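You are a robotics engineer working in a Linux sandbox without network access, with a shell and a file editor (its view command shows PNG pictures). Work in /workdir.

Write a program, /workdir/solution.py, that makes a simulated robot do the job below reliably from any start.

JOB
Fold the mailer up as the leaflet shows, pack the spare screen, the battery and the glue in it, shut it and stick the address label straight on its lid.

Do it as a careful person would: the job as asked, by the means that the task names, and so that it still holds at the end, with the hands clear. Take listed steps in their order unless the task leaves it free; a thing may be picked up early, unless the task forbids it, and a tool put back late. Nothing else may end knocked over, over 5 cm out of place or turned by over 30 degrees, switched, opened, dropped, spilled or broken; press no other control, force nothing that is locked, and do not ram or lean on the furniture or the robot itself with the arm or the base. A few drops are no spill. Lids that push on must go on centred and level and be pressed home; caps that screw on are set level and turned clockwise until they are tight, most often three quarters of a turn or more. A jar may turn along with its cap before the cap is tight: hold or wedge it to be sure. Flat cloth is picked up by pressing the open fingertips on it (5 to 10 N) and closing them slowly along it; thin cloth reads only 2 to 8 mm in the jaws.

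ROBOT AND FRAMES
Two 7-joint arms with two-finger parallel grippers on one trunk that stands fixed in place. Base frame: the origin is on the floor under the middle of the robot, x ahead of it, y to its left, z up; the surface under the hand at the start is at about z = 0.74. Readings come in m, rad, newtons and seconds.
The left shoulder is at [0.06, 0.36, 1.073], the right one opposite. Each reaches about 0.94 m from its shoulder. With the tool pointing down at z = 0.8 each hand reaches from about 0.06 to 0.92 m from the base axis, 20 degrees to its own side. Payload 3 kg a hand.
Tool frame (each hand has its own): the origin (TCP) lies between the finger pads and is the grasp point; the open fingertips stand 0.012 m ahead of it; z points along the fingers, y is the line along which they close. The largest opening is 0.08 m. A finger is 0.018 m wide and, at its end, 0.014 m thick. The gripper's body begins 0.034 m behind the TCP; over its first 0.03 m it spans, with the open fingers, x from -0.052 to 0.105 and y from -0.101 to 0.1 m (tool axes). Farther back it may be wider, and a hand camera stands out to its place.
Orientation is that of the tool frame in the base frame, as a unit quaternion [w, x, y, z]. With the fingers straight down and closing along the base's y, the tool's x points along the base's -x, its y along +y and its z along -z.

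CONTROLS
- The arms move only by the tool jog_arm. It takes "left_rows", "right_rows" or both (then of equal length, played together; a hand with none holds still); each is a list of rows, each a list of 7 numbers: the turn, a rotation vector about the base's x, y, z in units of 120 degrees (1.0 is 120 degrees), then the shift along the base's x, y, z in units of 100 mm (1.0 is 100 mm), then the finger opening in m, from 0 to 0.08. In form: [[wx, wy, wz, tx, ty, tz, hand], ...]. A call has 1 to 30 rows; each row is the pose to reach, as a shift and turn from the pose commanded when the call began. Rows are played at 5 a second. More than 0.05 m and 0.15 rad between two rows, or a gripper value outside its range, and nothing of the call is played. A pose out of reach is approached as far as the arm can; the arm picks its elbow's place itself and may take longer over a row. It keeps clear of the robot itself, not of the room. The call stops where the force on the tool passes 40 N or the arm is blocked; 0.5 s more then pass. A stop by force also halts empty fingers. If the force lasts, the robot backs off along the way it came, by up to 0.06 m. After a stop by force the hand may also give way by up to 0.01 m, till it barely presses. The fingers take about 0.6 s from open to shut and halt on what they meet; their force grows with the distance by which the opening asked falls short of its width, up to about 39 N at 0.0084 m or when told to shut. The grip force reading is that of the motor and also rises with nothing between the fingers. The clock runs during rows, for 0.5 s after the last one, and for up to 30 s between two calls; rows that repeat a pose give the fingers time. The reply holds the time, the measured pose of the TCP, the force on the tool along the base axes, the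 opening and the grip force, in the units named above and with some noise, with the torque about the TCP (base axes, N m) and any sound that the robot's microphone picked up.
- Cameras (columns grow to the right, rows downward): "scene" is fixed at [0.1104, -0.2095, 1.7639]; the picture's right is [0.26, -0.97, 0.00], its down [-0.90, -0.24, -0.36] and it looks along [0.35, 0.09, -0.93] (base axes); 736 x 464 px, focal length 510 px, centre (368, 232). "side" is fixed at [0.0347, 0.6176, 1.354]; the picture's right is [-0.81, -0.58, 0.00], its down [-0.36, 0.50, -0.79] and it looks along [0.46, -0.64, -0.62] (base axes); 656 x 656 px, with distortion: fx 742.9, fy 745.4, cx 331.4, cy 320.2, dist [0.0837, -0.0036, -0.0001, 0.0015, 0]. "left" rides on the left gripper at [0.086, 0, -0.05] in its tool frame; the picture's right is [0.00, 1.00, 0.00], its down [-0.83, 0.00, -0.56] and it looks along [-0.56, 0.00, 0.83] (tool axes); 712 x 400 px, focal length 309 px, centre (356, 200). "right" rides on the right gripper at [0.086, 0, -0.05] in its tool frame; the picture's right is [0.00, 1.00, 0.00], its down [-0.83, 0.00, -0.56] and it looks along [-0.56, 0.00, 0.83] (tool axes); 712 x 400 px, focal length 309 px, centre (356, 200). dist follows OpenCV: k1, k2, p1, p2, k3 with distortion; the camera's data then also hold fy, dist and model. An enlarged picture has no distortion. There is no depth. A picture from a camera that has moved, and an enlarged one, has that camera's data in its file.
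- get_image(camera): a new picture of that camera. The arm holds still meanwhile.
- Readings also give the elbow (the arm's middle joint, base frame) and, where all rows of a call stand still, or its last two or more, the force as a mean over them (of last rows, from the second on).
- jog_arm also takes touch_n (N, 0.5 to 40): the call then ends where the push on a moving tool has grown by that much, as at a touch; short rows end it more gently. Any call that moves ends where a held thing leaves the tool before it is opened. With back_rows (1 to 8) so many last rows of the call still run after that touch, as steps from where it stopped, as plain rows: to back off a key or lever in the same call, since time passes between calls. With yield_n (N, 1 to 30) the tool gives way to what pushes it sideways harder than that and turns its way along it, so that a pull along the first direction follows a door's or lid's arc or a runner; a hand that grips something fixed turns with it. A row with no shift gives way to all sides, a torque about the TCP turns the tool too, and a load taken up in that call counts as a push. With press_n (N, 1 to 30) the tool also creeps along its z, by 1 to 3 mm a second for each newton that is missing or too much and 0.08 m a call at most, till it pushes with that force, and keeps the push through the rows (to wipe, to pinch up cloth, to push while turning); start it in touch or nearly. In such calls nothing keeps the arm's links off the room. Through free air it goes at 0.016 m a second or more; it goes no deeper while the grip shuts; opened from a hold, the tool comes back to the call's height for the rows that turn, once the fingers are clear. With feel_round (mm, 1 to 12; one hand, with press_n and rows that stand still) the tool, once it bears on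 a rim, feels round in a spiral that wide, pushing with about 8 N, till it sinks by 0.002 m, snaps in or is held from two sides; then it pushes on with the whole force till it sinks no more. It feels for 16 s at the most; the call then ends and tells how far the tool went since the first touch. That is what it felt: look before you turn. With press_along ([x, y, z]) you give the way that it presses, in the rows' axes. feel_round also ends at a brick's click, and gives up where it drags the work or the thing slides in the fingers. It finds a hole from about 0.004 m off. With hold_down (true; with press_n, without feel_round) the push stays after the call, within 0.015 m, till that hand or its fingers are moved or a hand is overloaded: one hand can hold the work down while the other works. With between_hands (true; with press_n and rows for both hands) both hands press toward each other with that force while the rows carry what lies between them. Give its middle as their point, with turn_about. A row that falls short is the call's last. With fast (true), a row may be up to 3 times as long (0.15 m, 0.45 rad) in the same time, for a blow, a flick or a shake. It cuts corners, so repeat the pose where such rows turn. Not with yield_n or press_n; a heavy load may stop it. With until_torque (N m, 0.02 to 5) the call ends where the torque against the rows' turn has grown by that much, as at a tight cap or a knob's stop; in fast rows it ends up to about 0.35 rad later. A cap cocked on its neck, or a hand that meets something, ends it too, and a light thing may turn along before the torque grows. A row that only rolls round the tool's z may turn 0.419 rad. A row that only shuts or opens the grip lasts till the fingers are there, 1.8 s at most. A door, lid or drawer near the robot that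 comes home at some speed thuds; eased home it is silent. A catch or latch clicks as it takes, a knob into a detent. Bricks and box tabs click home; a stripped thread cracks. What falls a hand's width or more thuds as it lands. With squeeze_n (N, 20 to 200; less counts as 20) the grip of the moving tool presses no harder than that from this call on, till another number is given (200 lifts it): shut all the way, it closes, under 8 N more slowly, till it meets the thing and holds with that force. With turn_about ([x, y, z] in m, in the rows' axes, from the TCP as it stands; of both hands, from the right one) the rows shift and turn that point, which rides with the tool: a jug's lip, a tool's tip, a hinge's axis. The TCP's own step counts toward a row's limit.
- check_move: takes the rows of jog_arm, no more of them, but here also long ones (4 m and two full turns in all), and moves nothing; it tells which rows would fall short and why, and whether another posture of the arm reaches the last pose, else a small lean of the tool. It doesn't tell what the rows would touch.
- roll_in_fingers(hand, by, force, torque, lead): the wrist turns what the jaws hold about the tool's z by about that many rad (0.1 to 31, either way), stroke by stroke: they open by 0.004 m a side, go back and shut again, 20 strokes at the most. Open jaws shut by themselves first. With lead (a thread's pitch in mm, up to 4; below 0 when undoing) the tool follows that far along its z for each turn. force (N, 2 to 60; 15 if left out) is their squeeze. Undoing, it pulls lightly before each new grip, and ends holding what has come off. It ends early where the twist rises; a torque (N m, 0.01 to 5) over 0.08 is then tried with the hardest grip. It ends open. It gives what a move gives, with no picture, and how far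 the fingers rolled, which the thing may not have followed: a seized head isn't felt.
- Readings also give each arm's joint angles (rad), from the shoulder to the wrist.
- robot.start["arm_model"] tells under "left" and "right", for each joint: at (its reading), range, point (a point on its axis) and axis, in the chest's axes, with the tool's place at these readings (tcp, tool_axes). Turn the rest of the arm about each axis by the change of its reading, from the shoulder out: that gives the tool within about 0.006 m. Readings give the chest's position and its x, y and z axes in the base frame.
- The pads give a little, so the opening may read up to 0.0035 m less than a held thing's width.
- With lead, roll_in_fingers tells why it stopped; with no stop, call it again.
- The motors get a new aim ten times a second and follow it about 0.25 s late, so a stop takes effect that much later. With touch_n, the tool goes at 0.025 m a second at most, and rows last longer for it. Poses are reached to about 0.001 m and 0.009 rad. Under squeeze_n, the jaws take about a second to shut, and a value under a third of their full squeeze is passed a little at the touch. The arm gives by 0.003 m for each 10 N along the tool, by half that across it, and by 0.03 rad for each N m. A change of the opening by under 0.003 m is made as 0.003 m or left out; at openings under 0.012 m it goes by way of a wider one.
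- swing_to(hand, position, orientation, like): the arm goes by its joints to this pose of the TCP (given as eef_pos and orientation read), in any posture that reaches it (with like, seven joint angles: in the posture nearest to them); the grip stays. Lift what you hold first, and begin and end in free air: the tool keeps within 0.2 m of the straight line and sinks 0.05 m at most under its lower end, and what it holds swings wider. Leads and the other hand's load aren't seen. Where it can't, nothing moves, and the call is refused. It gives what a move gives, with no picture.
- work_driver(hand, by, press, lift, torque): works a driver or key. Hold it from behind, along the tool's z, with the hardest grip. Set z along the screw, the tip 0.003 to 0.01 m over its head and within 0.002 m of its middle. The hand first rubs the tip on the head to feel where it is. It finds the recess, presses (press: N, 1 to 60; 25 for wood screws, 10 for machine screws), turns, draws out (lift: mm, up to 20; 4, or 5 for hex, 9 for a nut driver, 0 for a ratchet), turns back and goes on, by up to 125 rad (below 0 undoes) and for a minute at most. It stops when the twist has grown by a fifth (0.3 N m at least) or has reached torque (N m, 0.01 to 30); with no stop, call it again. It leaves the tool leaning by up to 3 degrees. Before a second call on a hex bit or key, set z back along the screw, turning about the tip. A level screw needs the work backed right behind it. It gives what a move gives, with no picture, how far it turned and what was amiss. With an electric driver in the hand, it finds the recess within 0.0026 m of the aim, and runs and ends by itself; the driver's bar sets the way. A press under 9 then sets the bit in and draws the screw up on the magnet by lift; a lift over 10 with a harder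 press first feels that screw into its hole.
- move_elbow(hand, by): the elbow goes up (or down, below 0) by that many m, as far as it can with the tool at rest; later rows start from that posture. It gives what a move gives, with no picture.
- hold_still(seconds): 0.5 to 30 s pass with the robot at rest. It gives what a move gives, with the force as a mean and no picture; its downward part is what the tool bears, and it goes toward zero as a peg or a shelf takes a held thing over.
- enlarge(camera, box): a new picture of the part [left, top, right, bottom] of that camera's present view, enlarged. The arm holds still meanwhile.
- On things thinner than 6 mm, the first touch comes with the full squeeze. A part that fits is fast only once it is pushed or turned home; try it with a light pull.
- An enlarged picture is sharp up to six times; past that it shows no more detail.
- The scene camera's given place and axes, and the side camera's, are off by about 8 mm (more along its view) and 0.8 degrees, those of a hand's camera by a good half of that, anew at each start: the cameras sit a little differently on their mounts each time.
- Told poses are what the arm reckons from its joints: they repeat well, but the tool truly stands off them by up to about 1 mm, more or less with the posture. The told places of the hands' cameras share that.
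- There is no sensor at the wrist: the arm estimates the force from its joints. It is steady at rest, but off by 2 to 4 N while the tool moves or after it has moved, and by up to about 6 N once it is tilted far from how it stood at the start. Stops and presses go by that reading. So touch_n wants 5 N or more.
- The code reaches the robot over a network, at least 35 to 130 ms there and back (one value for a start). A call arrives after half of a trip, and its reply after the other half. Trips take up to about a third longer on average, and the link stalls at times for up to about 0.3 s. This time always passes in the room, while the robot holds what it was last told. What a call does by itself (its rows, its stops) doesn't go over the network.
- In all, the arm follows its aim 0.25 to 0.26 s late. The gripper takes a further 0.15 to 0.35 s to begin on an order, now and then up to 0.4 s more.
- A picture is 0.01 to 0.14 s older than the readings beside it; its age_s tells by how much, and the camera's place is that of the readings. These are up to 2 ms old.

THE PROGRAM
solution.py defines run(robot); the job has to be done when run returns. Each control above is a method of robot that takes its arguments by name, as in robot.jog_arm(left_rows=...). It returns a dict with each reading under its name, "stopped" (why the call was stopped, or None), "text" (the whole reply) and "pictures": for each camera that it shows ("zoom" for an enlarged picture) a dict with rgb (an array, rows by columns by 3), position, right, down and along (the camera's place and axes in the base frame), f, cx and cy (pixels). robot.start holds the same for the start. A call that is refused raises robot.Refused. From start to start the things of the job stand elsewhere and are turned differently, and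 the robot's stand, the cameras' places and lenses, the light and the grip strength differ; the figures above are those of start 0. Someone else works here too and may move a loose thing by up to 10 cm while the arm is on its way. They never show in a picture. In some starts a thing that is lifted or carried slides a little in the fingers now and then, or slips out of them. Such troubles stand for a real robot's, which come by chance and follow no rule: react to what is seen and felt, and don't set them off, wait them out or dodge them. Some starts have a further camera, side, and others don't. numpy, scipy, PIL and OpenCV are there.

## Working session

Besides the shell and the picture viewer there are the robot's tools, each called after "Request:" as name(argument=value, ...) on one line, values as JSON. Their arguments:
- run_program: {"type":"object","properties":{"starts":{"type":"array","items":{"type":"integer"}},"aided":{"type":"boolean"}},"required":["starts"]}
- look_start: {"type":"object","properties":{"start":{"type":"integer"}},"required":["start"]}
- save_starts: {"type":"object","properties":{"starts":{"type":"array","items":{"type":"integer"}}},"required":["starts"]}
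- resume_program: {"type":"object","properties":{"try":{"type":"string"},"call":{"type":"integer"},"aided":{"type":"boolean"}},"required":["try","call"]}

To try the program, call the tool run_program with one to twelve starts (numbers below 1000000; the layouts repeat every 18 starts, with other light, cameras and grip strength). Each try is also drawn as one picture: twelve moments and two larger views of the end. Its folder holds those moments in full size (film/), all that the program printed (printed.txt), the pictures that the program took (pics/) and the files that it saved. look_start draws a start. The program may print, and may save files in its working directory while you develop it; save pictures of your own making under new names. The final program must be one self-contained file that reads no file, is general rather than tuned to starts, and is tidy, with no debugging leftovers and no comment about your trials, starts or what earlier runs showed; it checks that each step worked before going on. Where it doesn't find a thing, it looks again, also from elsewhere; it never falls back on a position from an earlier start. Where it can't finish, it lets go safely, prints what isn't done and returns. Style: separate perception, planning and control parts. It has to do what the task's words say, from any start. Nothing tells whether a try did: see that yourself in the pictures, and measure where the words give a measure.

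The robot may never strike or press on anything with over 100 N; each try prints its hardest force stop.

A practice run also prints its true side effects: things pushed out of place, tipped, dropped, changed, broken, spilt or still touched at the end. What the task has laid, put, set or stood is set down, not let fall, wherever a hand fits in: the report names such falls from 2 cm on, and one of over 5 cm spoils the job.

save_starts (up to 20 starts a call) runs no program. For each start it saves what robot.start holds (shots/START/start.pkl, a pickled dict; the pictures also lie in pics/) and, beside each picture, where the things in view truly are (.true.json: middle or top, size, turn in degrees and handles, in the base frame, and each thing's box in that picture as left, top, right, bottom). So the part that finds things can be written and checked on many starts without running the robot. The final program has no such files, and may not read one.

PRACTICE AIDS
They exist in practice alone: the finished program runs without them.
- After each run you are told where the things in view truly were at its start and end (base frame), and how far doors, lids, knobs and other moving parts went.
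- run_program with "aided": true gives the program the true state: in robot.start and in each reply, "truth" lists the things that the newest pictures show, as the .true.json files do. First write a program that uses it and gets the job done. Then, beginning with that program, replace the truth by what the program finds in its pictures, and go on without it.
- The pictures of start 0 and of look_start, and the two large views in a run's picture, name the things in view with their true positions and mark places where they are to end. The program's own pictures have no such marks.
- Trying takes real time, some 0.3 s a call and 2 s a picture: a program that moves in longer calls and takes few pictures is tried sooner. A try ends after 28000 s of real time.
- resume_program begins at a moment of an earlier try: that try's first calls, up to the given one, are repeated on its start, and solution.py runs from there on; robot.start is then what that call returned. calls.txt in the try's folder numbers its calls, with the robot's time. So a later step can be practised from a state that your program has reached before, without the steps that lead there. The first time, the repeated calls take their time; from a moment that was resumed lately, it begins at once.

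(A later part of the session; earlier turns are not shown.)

```bash
cd /workdir && cat src/d2_poses.py src/e_rig.py
```

```text
# ======================================================================================================
# Planning: the poses of the hands
# ======================================================================================================

FINGER = 13.3


def survey_pose(hand, shift=0.0):
    return WORLD.pose(vec(380 + shift, 0, 450) + (300 + shift) * OUTWARD[hand], lean(EX, 10), -EX, 80)


def look_pose(hand, mailer, ahead=0):
    """High beside the mailer, with the camera looking in at it."""
    middle = np.clip(mailer.frame.point((0, 25, 0)), (400, -80, 0), (600, 170, 0))
    return WORLD.pose(middle + 175 * OUTWARD[hand] + vec(ahead, 0, 300), EZ, OUTWARD[hand], 80)


def jaw(frame, point, tilt, opening, out=EX, camera=-EY, inner=False, forward=0):
    """Jaws that close along `out` and lean that way. The point is the tip of the outer finger's pad, or with
    `inner` that of the inner finger's back."""
    nod = turn(EX, forward)
    across = nod @ (out * cos(tilt) - EZ * sin(tilt))
    distance = -opening / 2 - FINGER if inner else opening / 2
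    return frame.pose(vec(*point) - across * distance, nod @ lean(out, tilt), nod @ camera, opening)


def nose(frame, point, out, tilt=0):
    """Both fingertips side by side, with their inner edges at the point."""
    across = out * cos(tilt) - EZ * sin(tilt)
    return frame.pose(vec(*point) + 8.5 * across, lean(out, tilt), across, 60)


def fingertip(frame, point, up, camera, opening, along, ahead):
    """A hand with a given spot of its tips at the point: `ahead` toward the camera and `along` the jaws."""
    up = unit(up)
    camera = unit(camera - up * (up @ camera))
    return frame.pose(vec(*point) - camera * ahead - np.cross(up, camera) * along, up, camera, opening)


class EndWalls:
    """The front wall is worked by the right hand; the tuck flap, and the back wall by way of it, by the left."""

    def __init__(self, mailer):
        self.mailer, self.frame = mailer, mailer.frame.side('left')

    def front(self, y, z, tilt=2.5):
        return jaw(self.frame, (22, y, z), tilt, 80, -EY, EX)

    def back(self, y, z, tilt=2.5):
        return jaw(self.frame, (0, y, z), tilt, 80, EY, -EX)

    def front_stop(self, y, z):
        return nose(self.frame, (0, y, z), -EY)

    def back_stop(self, y, z):
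        return nose(self.frame, (0, y, z), EY)

    def hold(self, z):
        return Side(self.mailer, 'left').hold_flat(z)

    @staticmethod
    def level(z):
        """The lean that keeps the idle finger just over the card while the working one is at height z."""
        return max(-10, np.degrees(np.arcsin((3.5 - z) / (80 if z < 3.5 else 93))))

    def front_lift(self, angle, squeeze):
        z = 0.5 + (64 - squeeze) * sin(angle)
        return self.front(-46 - (67 - squeeze) * cos(angle), z, self.level(z))

    def tuck_lift(self, angle, squeeze):
        z = 0.5 + (59 - squeeze) * sin(angle)
        return self.back(205.5 + (62 - squeeze) * cos(angle), z - 3.5, self.level(z))

    def front_fold(self, angle):
        """Nearly upright while the wall is low, so as not to lift the mailer by it."""
        tilt = np.interp(angle, (70, 115), (8, 28))
        edge, slope = BLANK.but({'front': angle}).spot('front', 0, -113, 0), max(angle, 90 - tilt)
        return nose(self.frame, (0, edge[1] + 10 * cos(slope), max(5, edge[2] - 10 * sin(slope))), -EY, tilt)

    def back_fold(self, angle):
        give = np.clip(0.8 * angle, 0, 8)
        angles = {'back': angle, 'lid': give, 'tuck': self.mailer['tuck'] + 0.35 * give}
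        edge, slope = BLANK.but(angles).spot('tuck', 0, 267.5, 0), max(sum(angles.values()), 68)
        return nose(self.frame, (0, edge[1] - 12 * cos(slope), max(8, edge[2] - 12 * sin(slope))), EY, 22)

    def back_press(self, angle, radius=55):
        """On the outer face of the back wall, or further out on the lid."""
        return nose(self.frame, BLANK.but({'back': angle}).spot('back', 0, 49 + radius, 0), EY, 22)


class Side:
    """The poses in which a hand works on its own side of the mailer. x leads outward on that side."""
    # Ways of the fingers: x and z, then the lean and the opening, then y or the lean toward the robot.
    BACK_EAR_SWEEP = ((140, 45, 30), (125, 33, 30), (112, 22, 31), (100, 16, 33), (86, 14, 35), (73, 14, 37), (64, 19, 38), (54, 29, 38))
    SCOOP_FROM_TABLE = ((225, 12, 19, 0, -3), (219, 24, 27, 0, -3), (209, 39, 35, 0, -5), (194, 52, 42, 0, -8))
    SCOOP_OVER = ((178, 64, 45, 0), (157, 76, 45, 25), (132, 86, 45, 50))
    WALL_UP = ((148, 43, 45, 50), (122, 44, 45, 50), (105, 46, 45, 50), (91, 48, 45, 48))
    LINING_DOWN = ((91, 47, 30, 43, 3), (90.5, 48, 15, 39, 6), (90.3, 50, 3, 36, 8))
    # The wing's angle, and the place of the fingertips along the lid's x and z.
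    WING_STROKE = np.array([(-15, 117, -31.4), (0, 117, -19.4), (10, 119.3, -7.9), (20, 119, 3), (30, 116.9, 12.4),
                            (50, 110.1, 25.9), (70, 97.2, 36.7), (90, 82.7, 41.5), (110, 65.8, 40), (130, 53.8, 34.2),
                            (150, 45.5, 26.9), (160, 41.7, 21.6)])

    def __init__(self, mailer, hand):
        self.mailer, self.frame = mailer, mailer.frame.side(hand)

    def shift(self, pose, *by):
        return self.frame.shift(pose, *by)

    def hold_flat(self, z):
        """Over the lining of a side wall that still lies flat."""
        return nose(self.frame, (178, 0, z + 17 * sin(15)), EX, 15)

    def on_ear(self, wall, angle, radius, height):
        """A point on the outer face of an ear."""
        shape = BLANK.but({wall: min(self.mailer[wall], 88), f'right {wall} ear': angle})
        return shape.spot(f'right {wall} ear', 85 + radius, (49 + height) * (1 if wall == 'back' else -1), 0)

    def front_ear(self, angle):
        radius, height, forward, ahead = (np.interp(angle, (15, 60, 80, 105, 150), values) for values in (
            (36, 36, 34, 31, 34), (19, 22, 26, 32, 32), (0.33, 0.33, 0.3, 0.15, 0), (-8.5, -8.5, -8.5, 8.5, 8.5)))
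        return fingertip(self.frame, self.on_ear('front', angle, radius, height), vec(0.42, -forward, 1), -EY, 0, -FINGER, ahead)

    def back_ear(self, angle):
        """Between the open jaws, for the hand's body to stay in front of the wing."""
        return fingertip(self.frame, self.on_ear('back', angle, 37, 22), vec(0.58, -0.1, 1), EX, 80, 40, -8.5)

    def back_ear_sweep(self, *point):
        return fingertip(self.frame, point, vec(0.4, -0.55, 1), -EY, 0, -FINGER, 0)

    def at_end(self, x, z, tilt=4, opening=54):
        """The outer finger's pad at the tab on the end of the lining."""
        return jaw(self.frame, (x, -3, z), tilt, opening)

    def lining_lift(self, angle, squeeze):
        return self.at_end(156.5 + (66.5 - squeeze) * cos(angle), (66.5 - squeeze) * sin(angle) - 1)

    def scoop(self, x, z, tilt, opening, y=-12):
        return jaw(self.frame, (x, y, z), tilt, opening, inner=True)

    def claw(self, x, z, tilt, opening, forward=0):
        """The outer finger stands the wall up while the inner one turns the lining down."""
        return jaw(self.frame, (x, -12, z), tilt, opening, forward=forward)

    def wall_grip(self, z, opening):
        return self.frame.pose((85, -20, z), vec(0, -0.2, 1), -EY, opening)

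    def tuck_grip(self, opening, lift=0, slant=0, **angles):
        shape = BLANK.but({name: angles.get(name, self.mailer[name]) for name in ('back', 'lid', 'tuck')})
        up = shape.placed()['tuck'][0] @ heading(90 - slant)
        return self.frame.pose(shape.spot('tuck', 65 * sin(slant), 243.5 + lift, CARD / 2), up, EX, opening)

    def wing_push(self, angle):
        shape = BLANK.but({'back': 90, 'lid': self.mailer['lid']})
        axes = shape.placed()['lid'][0]
        x, z = (np.interp(angle, self.WING_STROKE[:, 0], self.WING_STROKE[:, k]) for k in (1, 2))
        return self.frame.pose(shape.spot('lid', x, 171, z), axes @ lean(EX, 62), axes @ lean(-EX, 28), 0)

    def rim_hold(self, depth):
        return self.frame.pose(vec(90, 0, 68) - lean(EX, 42) * depth, lean(EX, 42), EX, 60)

    def label_pin(self, z):
        return fingertip(self.frame, (0, 30, z), vec(0.6, 0.35, 1), EY, 0, -FINGER, 8.5)


def lid_push(frame, y, z):
    return frame.pose((-5, y, z), EZ, -EX, 50)


def lid_swing(frame, lid, tuck, back=0):
    """The front finger's back on the tuck flap: it swings the lid over and keeps the flap turned in."""
    point = BLANK.but({'back': 90, 'lid': lid, 'tuck': tuck}).spot('tuck', 0, 251.5 - FINGER * (lid + tuck >= 90), -back)
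    return lid_push(frame, point[1] + 25 + FINGER * (lid + tuck < 90), point[2])


def item_grip(item, way, offset=0, pitch=0, lift=0, opening=80):
    """Across an item, 7 mm deep, with the camera toward one of its ends and the fingers `offset` that way."""
    height = item.parts['body'].height
    return item.frame.pose((way * offset, 0, height - 7 + lift), lean(EX * way, pitch), EX * way, opening)


# The items are stacked in this order. They are held near one end and tilted, for the hand to stay clear of the walls.
Stowage = namedtuple('Stowage', 'floor roll pitch offset')
STOWAGE = {'spare screen': Stowage(3, 0, 22, 54), 'battery': Stowage(19, 3, 12, 30), 'glue': Stowage(35, 5, 0, 0)}


def stow_pose(frame, name, opening, lift=0):
    floor, roll, pitch, offset = STOWAGE[name]
    axes, half = turn(EX, roll) @ turn(EY, pitch), vec(*ITEM_SIZES[name]) / 2
    middle = vec(0, 0, floor + 0.5 + lift + abs(axes[2]) @ half)
    return frame.pose(middle + axes @ vec(-offset, 0, half[2] - 7), axes[:, 2], -axes[:, 0], opening)


def label_grip(frame, y, z, opening):
    return frame.pose((0, y, z), vec(0, -cos(35), sin(35)), EX, opening)


# ======================================================================================================
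# Control: the arms
# ======================================================================================================

class Rig:
    """Moves the hands through poses and takes pictures."""
    TIP_AHEAD = 12.0
    MAX_ROWS = 30

    def __init__(self, robot):
        self.robot = robot
        self.reply = robot.hold_still(seconds=0.5)
        self.aim = {hand: self.measured(hand) for hand in HANDS}

    def measured(self, hand):
        w, x, y, z = self.reply[hand + '_orientation']
        axes = Rotation.from_quat([x, y, z, w]).as_matrix()
        tcp = (np.array(self.reply[hand + '_eef_pos']) - TABLE_TOP) * 1000
        return Pose(tcp + self.TIP_AHEAD * axes[:, 2], axes, np.clip(self.reply[hand + '_opening'] * 1000, 0, 80))

    def force(self, hand):
        return np.array(self.reply[hand + '_contact_force'])

    def joints(self, hand):
        return list(self.reply[hand + '_joint angles'])

    def tcp(self, pose):
        return pose.tip - self.TIP_AHEAD * pose.axes[:, 2]

    def rows(self, hand, path):
        start = self.aim[hand]
        return [[*map(float, turn_between(start.axes, pose.axes) / 120),
                 *map(float, (self.tcp(pose) - self.tcp(start)) / 100), float(pose.opening) / 1000] for pose in path]

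    def sampled(self, hand, poses, step):
        """The way through the poses, cut into pieces that are short enough for one row each."""
        path, last = [], self.aim[hand]
        for pose in poses:
            spin = turn_between(last.axes, pose.axes)
            count = max(1, int(np.ceil(max(norm(pose.tip - last.tip) / step, norm(spin) / 7.5) - 1e-9)))
            path += [Pose(last.tip + (pose.tip - last.tip) * k / count, turn(spin, k / count) @ last.axes, pose.opening)
                     for k in range(1, count + 1)]
            last = pose
        return path

    def move(self, step=40, **named):
        """Takes a list of poses for either hand or both, and options of jog_arm. Tells whether a click was heard."""
        paths = {hand: self.sampled(hand, named.pop(hand), step) for hand in HANDS if hand in named}
        count = max(map(len, paths.values()))
        paths = {hand: path + path[-1:] * (count - len(path)) for hand, path in paths.items()}
        clicked, interruptions = False, 0
        while any(paths.values()):
            rows = {hand + '_rows': self.rows(hand, path[:self.MAX_ROWS]) for hand, path in paths.items()}
            self.reply = self.robot.jog_arm(**rows, **named)
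            clicked |= 'click' in self.reply['text']
            stopped = self.reply['stopped'] or ('out of reach' in self.reply['text'] and 'out of reach')
            if stopped:
                paths = self.after_stop(paths, stopped)
                interruptions += 1
                if 'touch_n' in named:
                    break
                if 'left the tool' not in stopped or interruptions > 4:
                    raise Trouble('a move was stopped: ' + stopped)
                continue
            for hand, path in paths.items():
                self.aim[hand] = path[:self.MAX_ROWS][-1]
                paths[hand] = path[self.MAX_ROWS:]
        return clicked

    def after_stop(self, paths, stopped):
        """Takes the aims from where the hands stand and returns what is left of the paths."""
        for hand in paths:
            self.aim[hand] = self.measured(hand)
        done = min(range(min(self.MAX_ROWS, *map(len, paths.values()))),
                   key=lambda i: sum(norm(path[i].tip - self.aim[hand].tip) for hand, path in paths.items()))
        return {hand: path[done:] for hand, path in paths.items()}

    def go(self, hand, *poses, **options):
        return self.move(**{hand: list(poses)}, **options)

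    def wait(self, seconds):
        self.reply = self.robot.hold_still(seconds=seconds)

    def picture(self, camera):
        return self.robot.get_image(camera=camera)['pictures'][camera]
```

```bash
cd /workdir && cat src/f_job.py
```

```text
# ======================================================================================================
# Control: the job
# ======================================================================================================

CREASE_TIME = 15


class Job:
    def __init__(self, robot):
        self.rig = Rig(robot)
        self.cameras = {hand: Camera() for hand in HANDS}
        self.mailer = self.label = self.table = self.crosswise = self.square = None
        self.items, self.views, self.unsure = {}, [], []

    # ---- Looking

    def view(self, hand):
        return View(self.rig.picture(hand), self.cameras[hand], self.rig.measured(hand))

    def look_from(self, poses):
        """Brings the hands straight up, then to the poses, and takes a picture with each."""
        rig = self.rig
        rig.move(**{hand: [rig.aim[hand].moved(EZ * max(0, min(pose.tip[2], 260) - rig.aim[hand].tip[2])), pose]
                    for hand, pose in poses.items()})
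        return [self.view(hand) for hand in poses]

    def look(self):
        """Finds the mailer again, with the angles of the creases that have been worked since the last look."""
        for shift in ((0, 0, 0), (-50, 0, 60), (50, 0, 60)):
            self.views = []
            for ahead in (-110, 110):
                poses = {hand: look_pose(hand, self.mailer, ahead * SIGN[hand]).moved(vec(*shift)) for hand in HANDS}
                self.views += self.look_from(poses)
            mailer, share = track(self.mailer, self.views, self.unsure)
            if share > 0.3:
                self.mailer, self.unsure = mailer, []
                return
        raise Trouble('the mailer is not to be seen')

    def expect(self, name, angle, low, high):
        """Notes how a crease should stand after the step at hand, and the span in which it is to be looked for."""
        self.expect_one_of([{name: angle}] + [{name: other} for other in range(low, high + 1, 5)])

    def expect_one_of(self, options):
        self.mailer = self.mailer.but(options[0])
        self.unsure.append(options)

    def survey(self):
        """Finds everything, and learns from the blank how the cameras sit on the hands."""
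        views = []
        for shift in (0, 80, -60):
            views += self.look_from({hand: survey_pose(hand, shift) for hand in HANDS})
            blank = find_blank(views)
            if blank is None:
                continue
            views += self.look_from({hand: look_pose(hand, blank) for hand in HANDS})
            self.mailer, share = refine(blank, views, dict(x=20, y=20, yaw=5), cameras=list(self.cameras.values()))
            self.items = {name: find_item(name, views) for name in ITEM_SIZES}
            self.label = find_label(views)
            if share > 0.6 and None not in (self.label, *self.items.values()):
                self.table = Table(views, [self.mailer, *self.items.values()], Thing(FEEDER, self.label))
                self.crosswise, self.square = work_places(self.table)
                return
        raise Trouble('not all of the things are to be seen')

    # ---- Making room

    def make_room(self):
        """Sets aside the items that lie where the blank or the hands will go."""
        busy = [self.crosswise, self.square]
        for start, place in ((self.mailer, self.crosswise), (self.mailer.but(self.crosswise), self.square)):
            shape = start if place is self.crosswise else Thing(area((-230, 230, -70, 110)), start)
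            busy += map(shape.at, plan_route(shape, place, self.table))
        chart = self.table.distance_from(busy)
        for _ in range(8):
            in_the_way = [name for name, item in self.items.items() if self.table.read(chart, item.outline()) < 12]
            if not in_the_way:
                return
            name = max(in_the_way, key=lambda name: self.items[name]['y'])
            others = [item for other, item in self.items.items() if other != name]
            self.set_aside(name, plan_parking(self.items[name], others, busy, self.table))
        raise Trouble('the items could not be moved out of the way')

    def set_aside(self, name, place):
        rig = self.rig
        way, pitch = self.take(name, 0)
        if way is None:
            return
        ways = [(place.frame.axes[:, 0] * w) @ unit(vec(-0.3, 1, 0)) for w in (1, -1)]
        way = 1 if ways[0] > ways[1] else -1
        rig.go('left', item_grip(place, way, 0, pitch, 30, 0))
        rig.go('left', item_grip(place, way, 0, pitch, 1, 0), step=8)
        rig.go('left', item_grip(place, way, 0, pitch, 1, 80))
        rig.go('left', item_grip(place, way, 0, pitch, 150, 80))
        self.items[name] = find_item(name, [self.view('left')], place.frame.origin) or place

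    def take(self, name, offset):
        rig, item = self.rig, self.items[name]
        way = 1 if item.frame.axes[:, 0] @ unit(vec(-0.3, 1, 0)) > 0 else -1
        pitch = max((0, 15, -15, 28, -28), key=lambda p: min(10, reach_margin('left', item_grip(item, way, offset, p))))
        rig.go('left', item_grip(item, way, offset, pitch, 150))
        seen = find_item(name, [self.view('left')], item.frame.origin)
        item = self.items[name] = seen.but({'yaw': item['yaw'] + wrap(seen['yaw'] - item['yaw'], 180)})
        rig.go('left', item_grip(item, way, offset, pitch, 60), item_grip(item, way, offset, pitch))
        rig.go('left', item_grip(item, way, offset, pitch, 0, 0), squeeze_n=20)
        rig.go('left', item_grip(item, way, offset, pitch, 30, 0))
        return way, pitch

    # ---- Moving the mailer

    def bring_to(self, place, tolerance=25):
        for _ in range(7):
            if offset_from(self.mailer, place) < tolerance:
                return
            route = plan_route(self.mailer, place, self.table)
            frame = self.carry_by_tuck(route) if self.mailer['back'] > 50 else self.carry_by_corners(route)
            self.mailer = self.mailer.at(frame)
            self.look()
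        raise Trouble('the mailer could not be brought to its place')

    def carry_by_corners(self, route):
        grip, count = plan_corner_grip(route, self.table)

        def both(frames, *levels, step=40):
            self.rig.move(step=step, **{hand: [corner_pose(frame, *grip[hand], *level) for frame in frames for level in levels]
                                        for hand in HANDS})

        both(route[:1], (120, 8), (12, 8))
        both(route[:1], (1.7, 7), (1.7, 0.7), step=4)
        both(route[:count], (1.7, 0.7), step=16)
        both(route[count - 1:count], (2, 4), (20, 6), (100, 6))
        return route[count - 1]

    def carry_by_tuck(self, route):
        rig, plans = self.rig, [Side(self.mailer.at(frame), 'right') for frame in route]
        rig.go('right', plans[0].tuck_grip(60, 80), plans[0].tuck_grip(60))
        rig.go('right', plans[0].tuck_grip(0), squeeze_n=200)
        rig.go('right', *[plan.tuck_grip(0) for plan in plans], step=16)
        rig.go('right', plans[-1].tuck_grip(60))
        rig.go('right', plans[-1].tuck_grip(60, 80))
        return route[-1]

    # ---- Front and back walls

    def crease_front(self):
        """Lifts the front wall off the table by friction, pushing on its edge against the other hand."""
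        rig, plan = self.rig, EndWalls(self.mailer)
        rig.move(left=[plan.back_stop(270, 130), plan.back_stop(270, 6)],
                 right=[plan.front(-125, 130, 20), plan.front(-121, 8)])
        rig.go('left', plan.back_stop(270, -4), step=3)
        rig.go('right', plan.front(-117.5, 0.7), plan.front(-101, 0.7), step=3)
        self.expect('front', 15, 0, 60)
        rig.go('right', *[plan.front_lift(*at) for at in ((4, 12), (8, 12), (13, 12), (18, 11), (24, 10), (30, 10),
                                                          (37, 10), (44, 10), (50, 10))])
        rig.go('right', *[plan.front_lift(*at) for at in ((45, 2), (33, -3), (20, -6))], plan.front(-125, 20, 10), step=20)
        rig.move(left=[plan.back_stop(275, 40)], right=[plan.front(-128, 60, 10)])

    def crease_tuck(self):
        rig, plan = self.rig, EndWalls(self.mailer)
        rig.move(left=[plan.back(285, 130, 15), plan.back(275, 8)],
                 right=[plan.front_stop(-125, 130), plan.front_stop(-116, 6)])
        rig.go('right', plan.front_stop(-111, 4))
        rig.go('left', plan.back(270, 0.5), plan.back(264, 0), plan.back(253, -3), step=3)
        self.expect('tuck', 15, 0, 60)
        self.expect('front', self.mailer['front'], 0, 60)
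        rig.go('left', *[plan.tuck_lift(*at) for at in ((4, 14), (8, 14), (13, 14), (18, 13), (24, 12), (30, 11),
                                                        (37, 10), (44, 9))])
        rig.go('left', *[plan.tuck_lift(*at) for at in ((42, 2), (33, -3), (20, -6))], plan.back(280, 20, 10), step=20)
        rig.move(left=[plan.back(280, 60, 10)], right=[plan.front_stop(-125, 40)])

    def press_wall_down(self, hand, wall, pose_at):
        """Card springs back by two fifths, so a wall that is to stand upright is pressed nearly flat."""
        self.expect(wall, 90, 0, 110)
        self.expect_one_of([{f'{side} {wall} ear': -angle for side in HANDS} for angle in (20, 40, 0)])
        for angle, seconds in ((148, 3), (155, CREASE_TIME)):
            self.rig.go(hand, pose_at(angle), step=2)
            self.rig.wait(seconds)

    def fold_back(self):
        """Swings the back wall over with the lid as the lever, then slides down the lid to press on the wall."""
        rig, plan = self.rig, EndWalls(self.mailer)
        start = self.mailer['back'] - 2
        outside = plan.frame.shift(plan.back_fold(start), 0, 15, 0)
        rig.move(left=[outside.moved(100 * EZ), outside], right=[plan.hold(150), plan.hold(8)])
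        rig.go('right', plan.hold(-5), step=3)
        self.expect('lid', 3, -10, 20)
        rig.go('left', *map(plan.back_fold, np.linspace(start, 118, 22)))
        rig.go('left', *[plan.back_press(128, radius) for radius in (150, 100, 55)], step=15)
        self.press_wall_down('left', 'back', plan.back_press)
        rig.go('left', *[plan.back_press(*at) for at in ((145,), (120,), (118, 100), (116, 150))],
               *map(plan.back_fold, (110, 95, 80)), step=20)
        rig.move(left=[plan.frame.shift(plan.back_fold(80), 0, 60, 40)], right=[plan.hold(60)])

    def fold_front(self):
        rig, plan = self.rig, EndWalls(self.mailer)
        start = min(self.mailer['front'], 85) - 3
        outside = plan.frame.shift(plan.front_fold(start), 0, -12, 0)
        rig.move(left=[plan.hold(260), plan.hold(8)], right=[outside.moved(100 * EZ), outside])
        rig.go('left', plan.hold(-5), step=3)
        rig.go('right', *map(plan.front_fold, np.linspace(start, 135, 22)))
        self.press_wall_down('right', 'front', plan.front_fold)
        rig.go('right', *map(plan.front_fold, range(155, 70, -10)))
        rig.move(left=[plan.hold(60)], right=[rig.aim['right'].moved(60 * EZ)])

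    # ---- Ears

    def hold_down(self, hand):
        plan = Side(self.mailer, hand)
        self.rig.go(hand, plan.hold_flat(110), plan.hold_flat(8))
        self.rig.go(hand, plan.hold_flat(-4), step=3)

    def fold_front_ear(self, hand):
        rig, plan = self.rig, Side(self.mailer, hand)
        self.hold_down(OTHER[hand])
        start = min(self.mailer[hand + ' front ear'], 20) - 20
        rig.go(hand, plan.shift(plan.front_ear(start), 0, -20, 90), plan.front_ear(start))
        self.expect(hand + ' front ear', 87, -40, 95)
        self.expect('front', 80, 70, 90)
        rig.go(hand, *map(plan.front_ear, np.linspace(start, 152, 20)), step=12)
        rig.wait(CREASE_TIME)
        rig.go(hand, *map(plan.front_ear, range(135, 59, -15)), plan.shift(plan.front_ear(60), 40, 0, 40), step=20)

    def fold_back_ear(self, hand):
        """The wing leaves little room, so the ear is first bent half way and then swept in from the front."""
        rig, plan = self.rig, Side(self.mailer, hand)
        self.hold_down(OTHER[hand])
        start = min(self.mailer[hand + ' back ear'], 10) - 10
        behind = plan.back_ear(start)
        rig.go(hand, plan.shift(behind, 70, 0, 130), plan.shift(behind, 55, 0, 45), plan.shift(behind, 30, 3, 3), behind)
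        self.expect(hand + ' back ear', 86, -40, 95)
        self.expect(hand + ' front ear', -29, -40, 95)
        self.expect('back', 80, 70, 90)
        rig.go(hand, *map(plan.back_ear, np.linspace(start, 64, 12)), step=12)
        rig.wait(12)
        sweep = [plan.back_ear_sweep(*point) for point in plan.BACK_EAR_SWEEP]
        rig.go(hand, *map(plan.back_ear, (50, 35, 20)), plan.shift(plan.back_ear(20), 40, 0, 20), step=20)
        rig.go(hand, plan.back_ear_sweep(175, 45, 45), sweep[0])
        rig.go(hand, *sweep[1:], step=12)
        rig.wait(CREASE_TIME)
        rig.go(hand, *sweep[-2:1:-1], plan.back_ear_sweep(150, 20, 60), plan.back_ear_sweep(190, 10, 120), step=20)

    def straighten_front(self):
        """A crease has some play, and folding the ears leaves the wall at the low end of it."""
        rig, plan = self.rig, EndWalls(self.mailer)
        outside = plan.front_fold(self.mailer['front'] - 15)
        self.hold_down('left')
        rig.go('right', outside.moved(100 * EZ), outside)
        self.expect('front', 89, 70, 95)
        rig.go('right', plan.front_fold(85), plan.front_fold(95), plan.front_fold(95), plan.front_fold(85), outside, step=4)

    def straighten_back(self):
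        rig, plan = self.rig, EndWalls(self.mailer)
        outside = plan.back_fold(self.mailer['back'] - 20)
        self.hold_down('right')
        rig.go('left', outside.moved(60 * EZ), outside)
        self.expect('back', 89, 70, 95)
        self.expect('lid', 3, -10, 20)
        rig.go('left', *map(plan.back_fold, (75, 85, 95, 95, 85, 75)), outside, step=12)

    # ---- Side walls

    def both(self, poses, **options):
        """Moves both hands alike, each on its own side."""
        self.rig.move(**{hand: poses(Side(self.mailer, hand)) for hand in HANDS}, **options)

    def crease_linings(self):
        """Lifts both linings off the table by friction, between the two hands."""
        self.both(lambda plan: [plan.at_end(235, 120), plan.at_end(233, 8)])
        self.both(lambda plan: [plan.at_end(228, 0.6), plan.at_end(224, 0.3), plan.at_end(217.5, -1)], step=3)
        for hand in HANDS:
            self.expect(hand + ' lining', 20, 0, 50)
        self.both(lambda plan: [plan.lining_lift(angle, 6) for angle in (3, 7, 11, 16, 21, 26, 31, 36, 41, 46, 51)])
        self.both(lambda plan: [plan.lining_lift(45, 0), plan.lining_lift(35, -3), plan.lining_lift(20, -7),
                                plan.at_end(245, 30, 10, 22)], step=20)

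    def raise_sides(self, hands):
        """Gets under the linings, curls them over and stands the walls up."""
        plans = {hand: Side(self.mailer, hand) for hand in hands}
        approach, lift = {}, {}
        for hand, plan in plans.items():
            flat = self.mailer[hand + ' wall'] < 25
            way = plan.SCOOP_FROM_TABLE if flat else ((190, 75, 42, 0),)
            above = [(245, 130, 19, 0, -3), (245, 50, 19, 0, -3)] if flat else [(205, 130, 25, 0)]
            approach[hand] = [plan.scoop(*at) for at in (*above, way[0])]
            lift[hand] = [plan.scoop(*at) for at in way + plan.SCOOP_OVER] + [plan.claw(*at) for at in plan.WALL_UP]
        self.rig.move(**approach)
        for hand in hands:
            self.expect_one_of([side_angles(hand, *angles) for angles in SIDE_STATES])
        self.rig.move(**lift, step=12)

    def press_lining_home(self, hand):
        """Pinches the doubled wall and presses on its rim with the palm, till the tab clicks into the floor."""
        rig, plan = self.rig, Side(self.mailer, hand)
        clicked = rig.go(hand, plan.claw(90.3, 40, 0, 24, 8), plan.claw(90.1, 31, 0, 9.3, 8), step=8)
        rig.wait(0.5)
        for z in (22, 16, 13):
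            if not clicked:
                clicked = rig.go(hand, plan.claw(90.1, z, 0, 9.3, 8), step=4)
        rig.go(hand, plan.claw(90.1, 28, 0, 9.3, 8), plan.claw(100, 30, 0, 30, 8), plan.claw(100, 60, 0, 50, 8))

    def lock_sides(self):
        """One hand after the other rolls its lining down, while the other hand backs the mailer up."""
        rig = self.rig
        plans = {hand: Side(self.mailer, hand) for hand in HANDS}
        self.raise_sides(HANDS)
        for hand in ('right', 'left'):
            plan, other = plans[hand], plans[OTHER[hand]]
            rig.go(OTHER[hand], *[other.claw(100, 60, 30, 50, 4)] * (hand == 'left'), other.claw(91, 50, 55, 50), step=12)
            rig.go(hand, *[plan.claw(*at) for at in (plan.WALL_UP[-1], *plan.LINING_DOWN)], step=8)
            self.press_lining_home(hand)
        rig.move(left=[plans['left'].claw(100, 110, 0, 30, 8)], right=[other.claw(120, 70, 50, 50), other.claw(200, 120, 20, 50)])

    # ---- Lid

    def hold_wall(self, hand):
        plan = Side(self.mailer, hand)
        self.rig.go(hand, plan.shift(plan.wall_grip(200, 30), 60, -20, 0), plan.wall_grip(120, 30), plan.wall_grip(45, 30))
        self.rig.go(hand, plan.wall_grip(45, 0), squeeze_n=20)

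    def release_wall(self, hand):
        plan = Side(self.mailer, hand)
        self.rig.go(hand, plan.wall_grip(45, 30))
        self.rig.go(hand, plan.wall_grip(120, 30))

    def fold_tuck(self):
        """Bends the lid back out of the way, and the tuck flap forward against it."""
        rig, plan = self.rig, Side(self.mailer, 'left')
        lid, tuck = self.mailer['lid'], self.mailer['tuck']

        def grip(angle, opening, lift=0):
            return plan.tuck_grip(opening, lift, 38, back=90, lid=angle, tuck=max(tuck, -angle))

        self.hold_wall('right')
        rig.go('left', grip(lid, 60, 70), grip(lid, 60))
        rig.go('left', grip(lid, 0), squeeze_n=200)
        self.expect_one_of([{'lid': -angle, 'tuck': max(angle - 3, tuck)} for angle in (64, *range(0, 81, 5))])
        rig.go('left', *[grip(angle, 0) for angle in np.linspace(lid, -105, 25)])
        rig.wait(CREASE_TIME)
        rig.go('left', *[grip(angle, 0) for angle in range(-100, -64, 5)])
        rig.go('left', grip(-65, 60))
        rig.go('left', grip(-65, 60, 70))
        self.release_wall('right')

    def fold_wing(self, hand):
        rig, plan = self.rig, Side(self.mailer, hand)
        self.hold_wall(OTHER[hand])
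        under = plan.wing_push(-15)
        rig.go(hand, plan.shift(under, 50, -10, 100), plan.shift(under, 40, 0, 0), under)
        self.expect(hand + ' wing', 92, 0, 110)
        rig.go(hand, *map(plan.wing_push, range(0, 161, 8)))
        rig.wait(CREASE_TIME)
        rig.go(hand, *map(plan.wing_push, range(150, 59, -10)), plan.shift(plan.wing_push(60), 60, 0, 60))
        self.release_wall(OTHER[hand])

    def shut_lid(self):
        rig, frame, right = self.rig, self.mailer.frame, Side(self.mailer, 'right')
        rig.go('right', right.rim_hold(-70), right.rim_hold(-10))
        rig.go('right', right.rim_hold(6), step=3)
        behind = lid_swing(frame, self.mailer['lid'], self.mailer['tuck'], 20)
        rig.go('left', frame.shift(behind, -150, 0, 80), frame.shift(behind, 0, 0, 50), behind)
        self.expect_one_of([{'lid': 91, 'tuck': 88}] + [{'lid': angle, 'tuck': 70} for angle in range(-60, 90, 10)])
        lids, tucks = (self.mailer['lid'] * 0 - 63, -45, -20, 0, 25, 45, 53, 60), (61, 80, 90, 95, 105, 115, 118, 115)
        angles = np.concatenate([np.linspace(a, b, 5)[1:] for a, b in zip(lids, lids[1:])])
        rig.go('left', *[lid_swing(frame, angle, np.interp(angle, lids, tucks)) for angle in angles], step=12)
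        rig.go('left', *[lid_push(frame, *at) for at in ((-15, 85), (-18, 76), (-20, 70), (-20, 66))], step=6)
        rig.wait(CREASE_TIME)
        rig.move(left=[lid_push(frame, -20, 120)], right=[right.rim_hold(-70)])

    # ---- Packing

    def pack(self, name):
        rig, frame = self.rig, self.mailer.frame
        self.take(name, STOWAGE[name].offset)
        opening = ITEM_SIZES[name][1] + 3

        def over(x, z, opening):
            return frame.pose((x, 0, z), EZ, -EX, opening)

        rig.go('left', rig.aim['left'].moved(40 * EZ), over(-260, 125, 0), over(-STOWAGE[name].offset, 125, 0),
               stow_pose(frame, name, 0, 20))
        rig.go('left', stow_pose(frame, name, 0), step=6)
        rig.go('left', stow_pose(frame, name, opening))
        rig.wait(0.5)
        rig.go('left', stow_pose(frame, name, opening, 30), over(0, 135, 80))
        self.view('left')
        rig.go('left', over(-220, 135, 80))

    # ---- Label

    def stick_label(self):
        rig, feeder, frame, left = self.rig, self.label.frame, self.mailer.frame, Side(self.mailer, 'left')
        rig.go('right', *[label_grip(feeder, *at, 24) for at in ((-80, 200), (-60, 90), (-31, 79.5))])
        rig.go('right', label_grip(feeder, -31, 79.5, 0), squeeze_n=200)
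        rig.wait(0.5)
        rig.go('right', *[label_grip(feeder, *at, 0) for at in ((-30, 85), (-26, 100), (-18, 120), (-15, 140), (-25, 170))], step=5)
        self.view('right')
        rig.go('right', label_grip(frame, -13, 170, 0), label_grip(frame, -13, 125, 0))
        rig.go('right', *[label_grip(frame, *at, 0) for at in ((-14, 112), (-23, 98), (-29, 80))], step=3)
        rig.go('left', left.shift(left.label_pin(150), 80, 0, 0), left.label_pin(85))
        rig.go('left', left.label_pin(62), step=3)
        rig.go('right', label_grip(frame, -26.7, 83.3, 8), step=3)
        rig.wait(0.5)
        rig.go('right', label_grip(frame, -50, 83, 8), step=3)
        rig.go('right', label_grip(frame, -70, 100, 8), label_grip(frame, -70, 170, 8))
        rig.go('left', left.label_pin(90), left.shift(left.label_pin(150), 150, 0, 0))

    # ---- The whole

    def achieve(self, what, place, done, action, *details, tries=3):
        """Repeats an action till a look shows that it has worked."""
        for _ in range(tries):
            if done():
                return
            self.bring_to(place)
            action(*details)
            self.look()
        if not done():
            raise Trouble(what)

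    def folded(self, least, *names):
        return lambda: all(self.mailer[name] > least for name in names)

    def run(self):
        self.survey()
        self.make_room()
        self.look()
        self.fold()
        self.finish()

    def fold(self):
        if self.mailer['back'] < 60:
            self.bring_to(self.crosswise, 12)
        self.achieve('front', self.crosswise, self.folded(9, 'front'), self.crease_front)
        self.achieve('tuck', self.crosswise, self.folded(9, 'tuck'), self.crease_tuck)
        self.achieve('back up', self.crosswise, self.folded(75, 'back'), self.fold_back)
        self.achieve('front up', self.crosswise, self.folded(75, 'front'), self.fold_front)
        self.bring_to(self.square, 12)
        for hand in HANDS:
            self.achieve('ear', self.square, self.folded(60, hand + ' back ear'), self.fold_back_ear, hand)
            self.achieve('ear', self.square, self.folded(60, hand + ' front ear'), self.fold_front_ear, hand)
        self.achieve('linings', self.square, self.folded(10, 'left lining', 'right lining'), self.crease_linings)
        self.achieve('F', self.square, self.folded(87, 'front'), self.straighten_front)
        self.achieve('B', self.square, self.folded(87, 'back'), self.straighten_back)
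        self.achieve('sides', self.square, self.folded(80, 'left wall', 'right wall'), self.lock_sides)
        self.achieve('tuck', self.square, self.folded(45, 'tuck'), self.fold_tuck)
        for hand in HANDS:
            self.achieve('wing', self.square, self.folded(75, hand + ' wing'), self.fold_wing, hand)

    def finish(self):
        for name in STOWAGE:
            self.pack(name)
        self.look()
        self.achieve('lid', self.square, self.folded(85, 'lid'), self.shut_lid)
        self.stick_label()
        self.look()


def run(robot):
    Job(robot).run()
```

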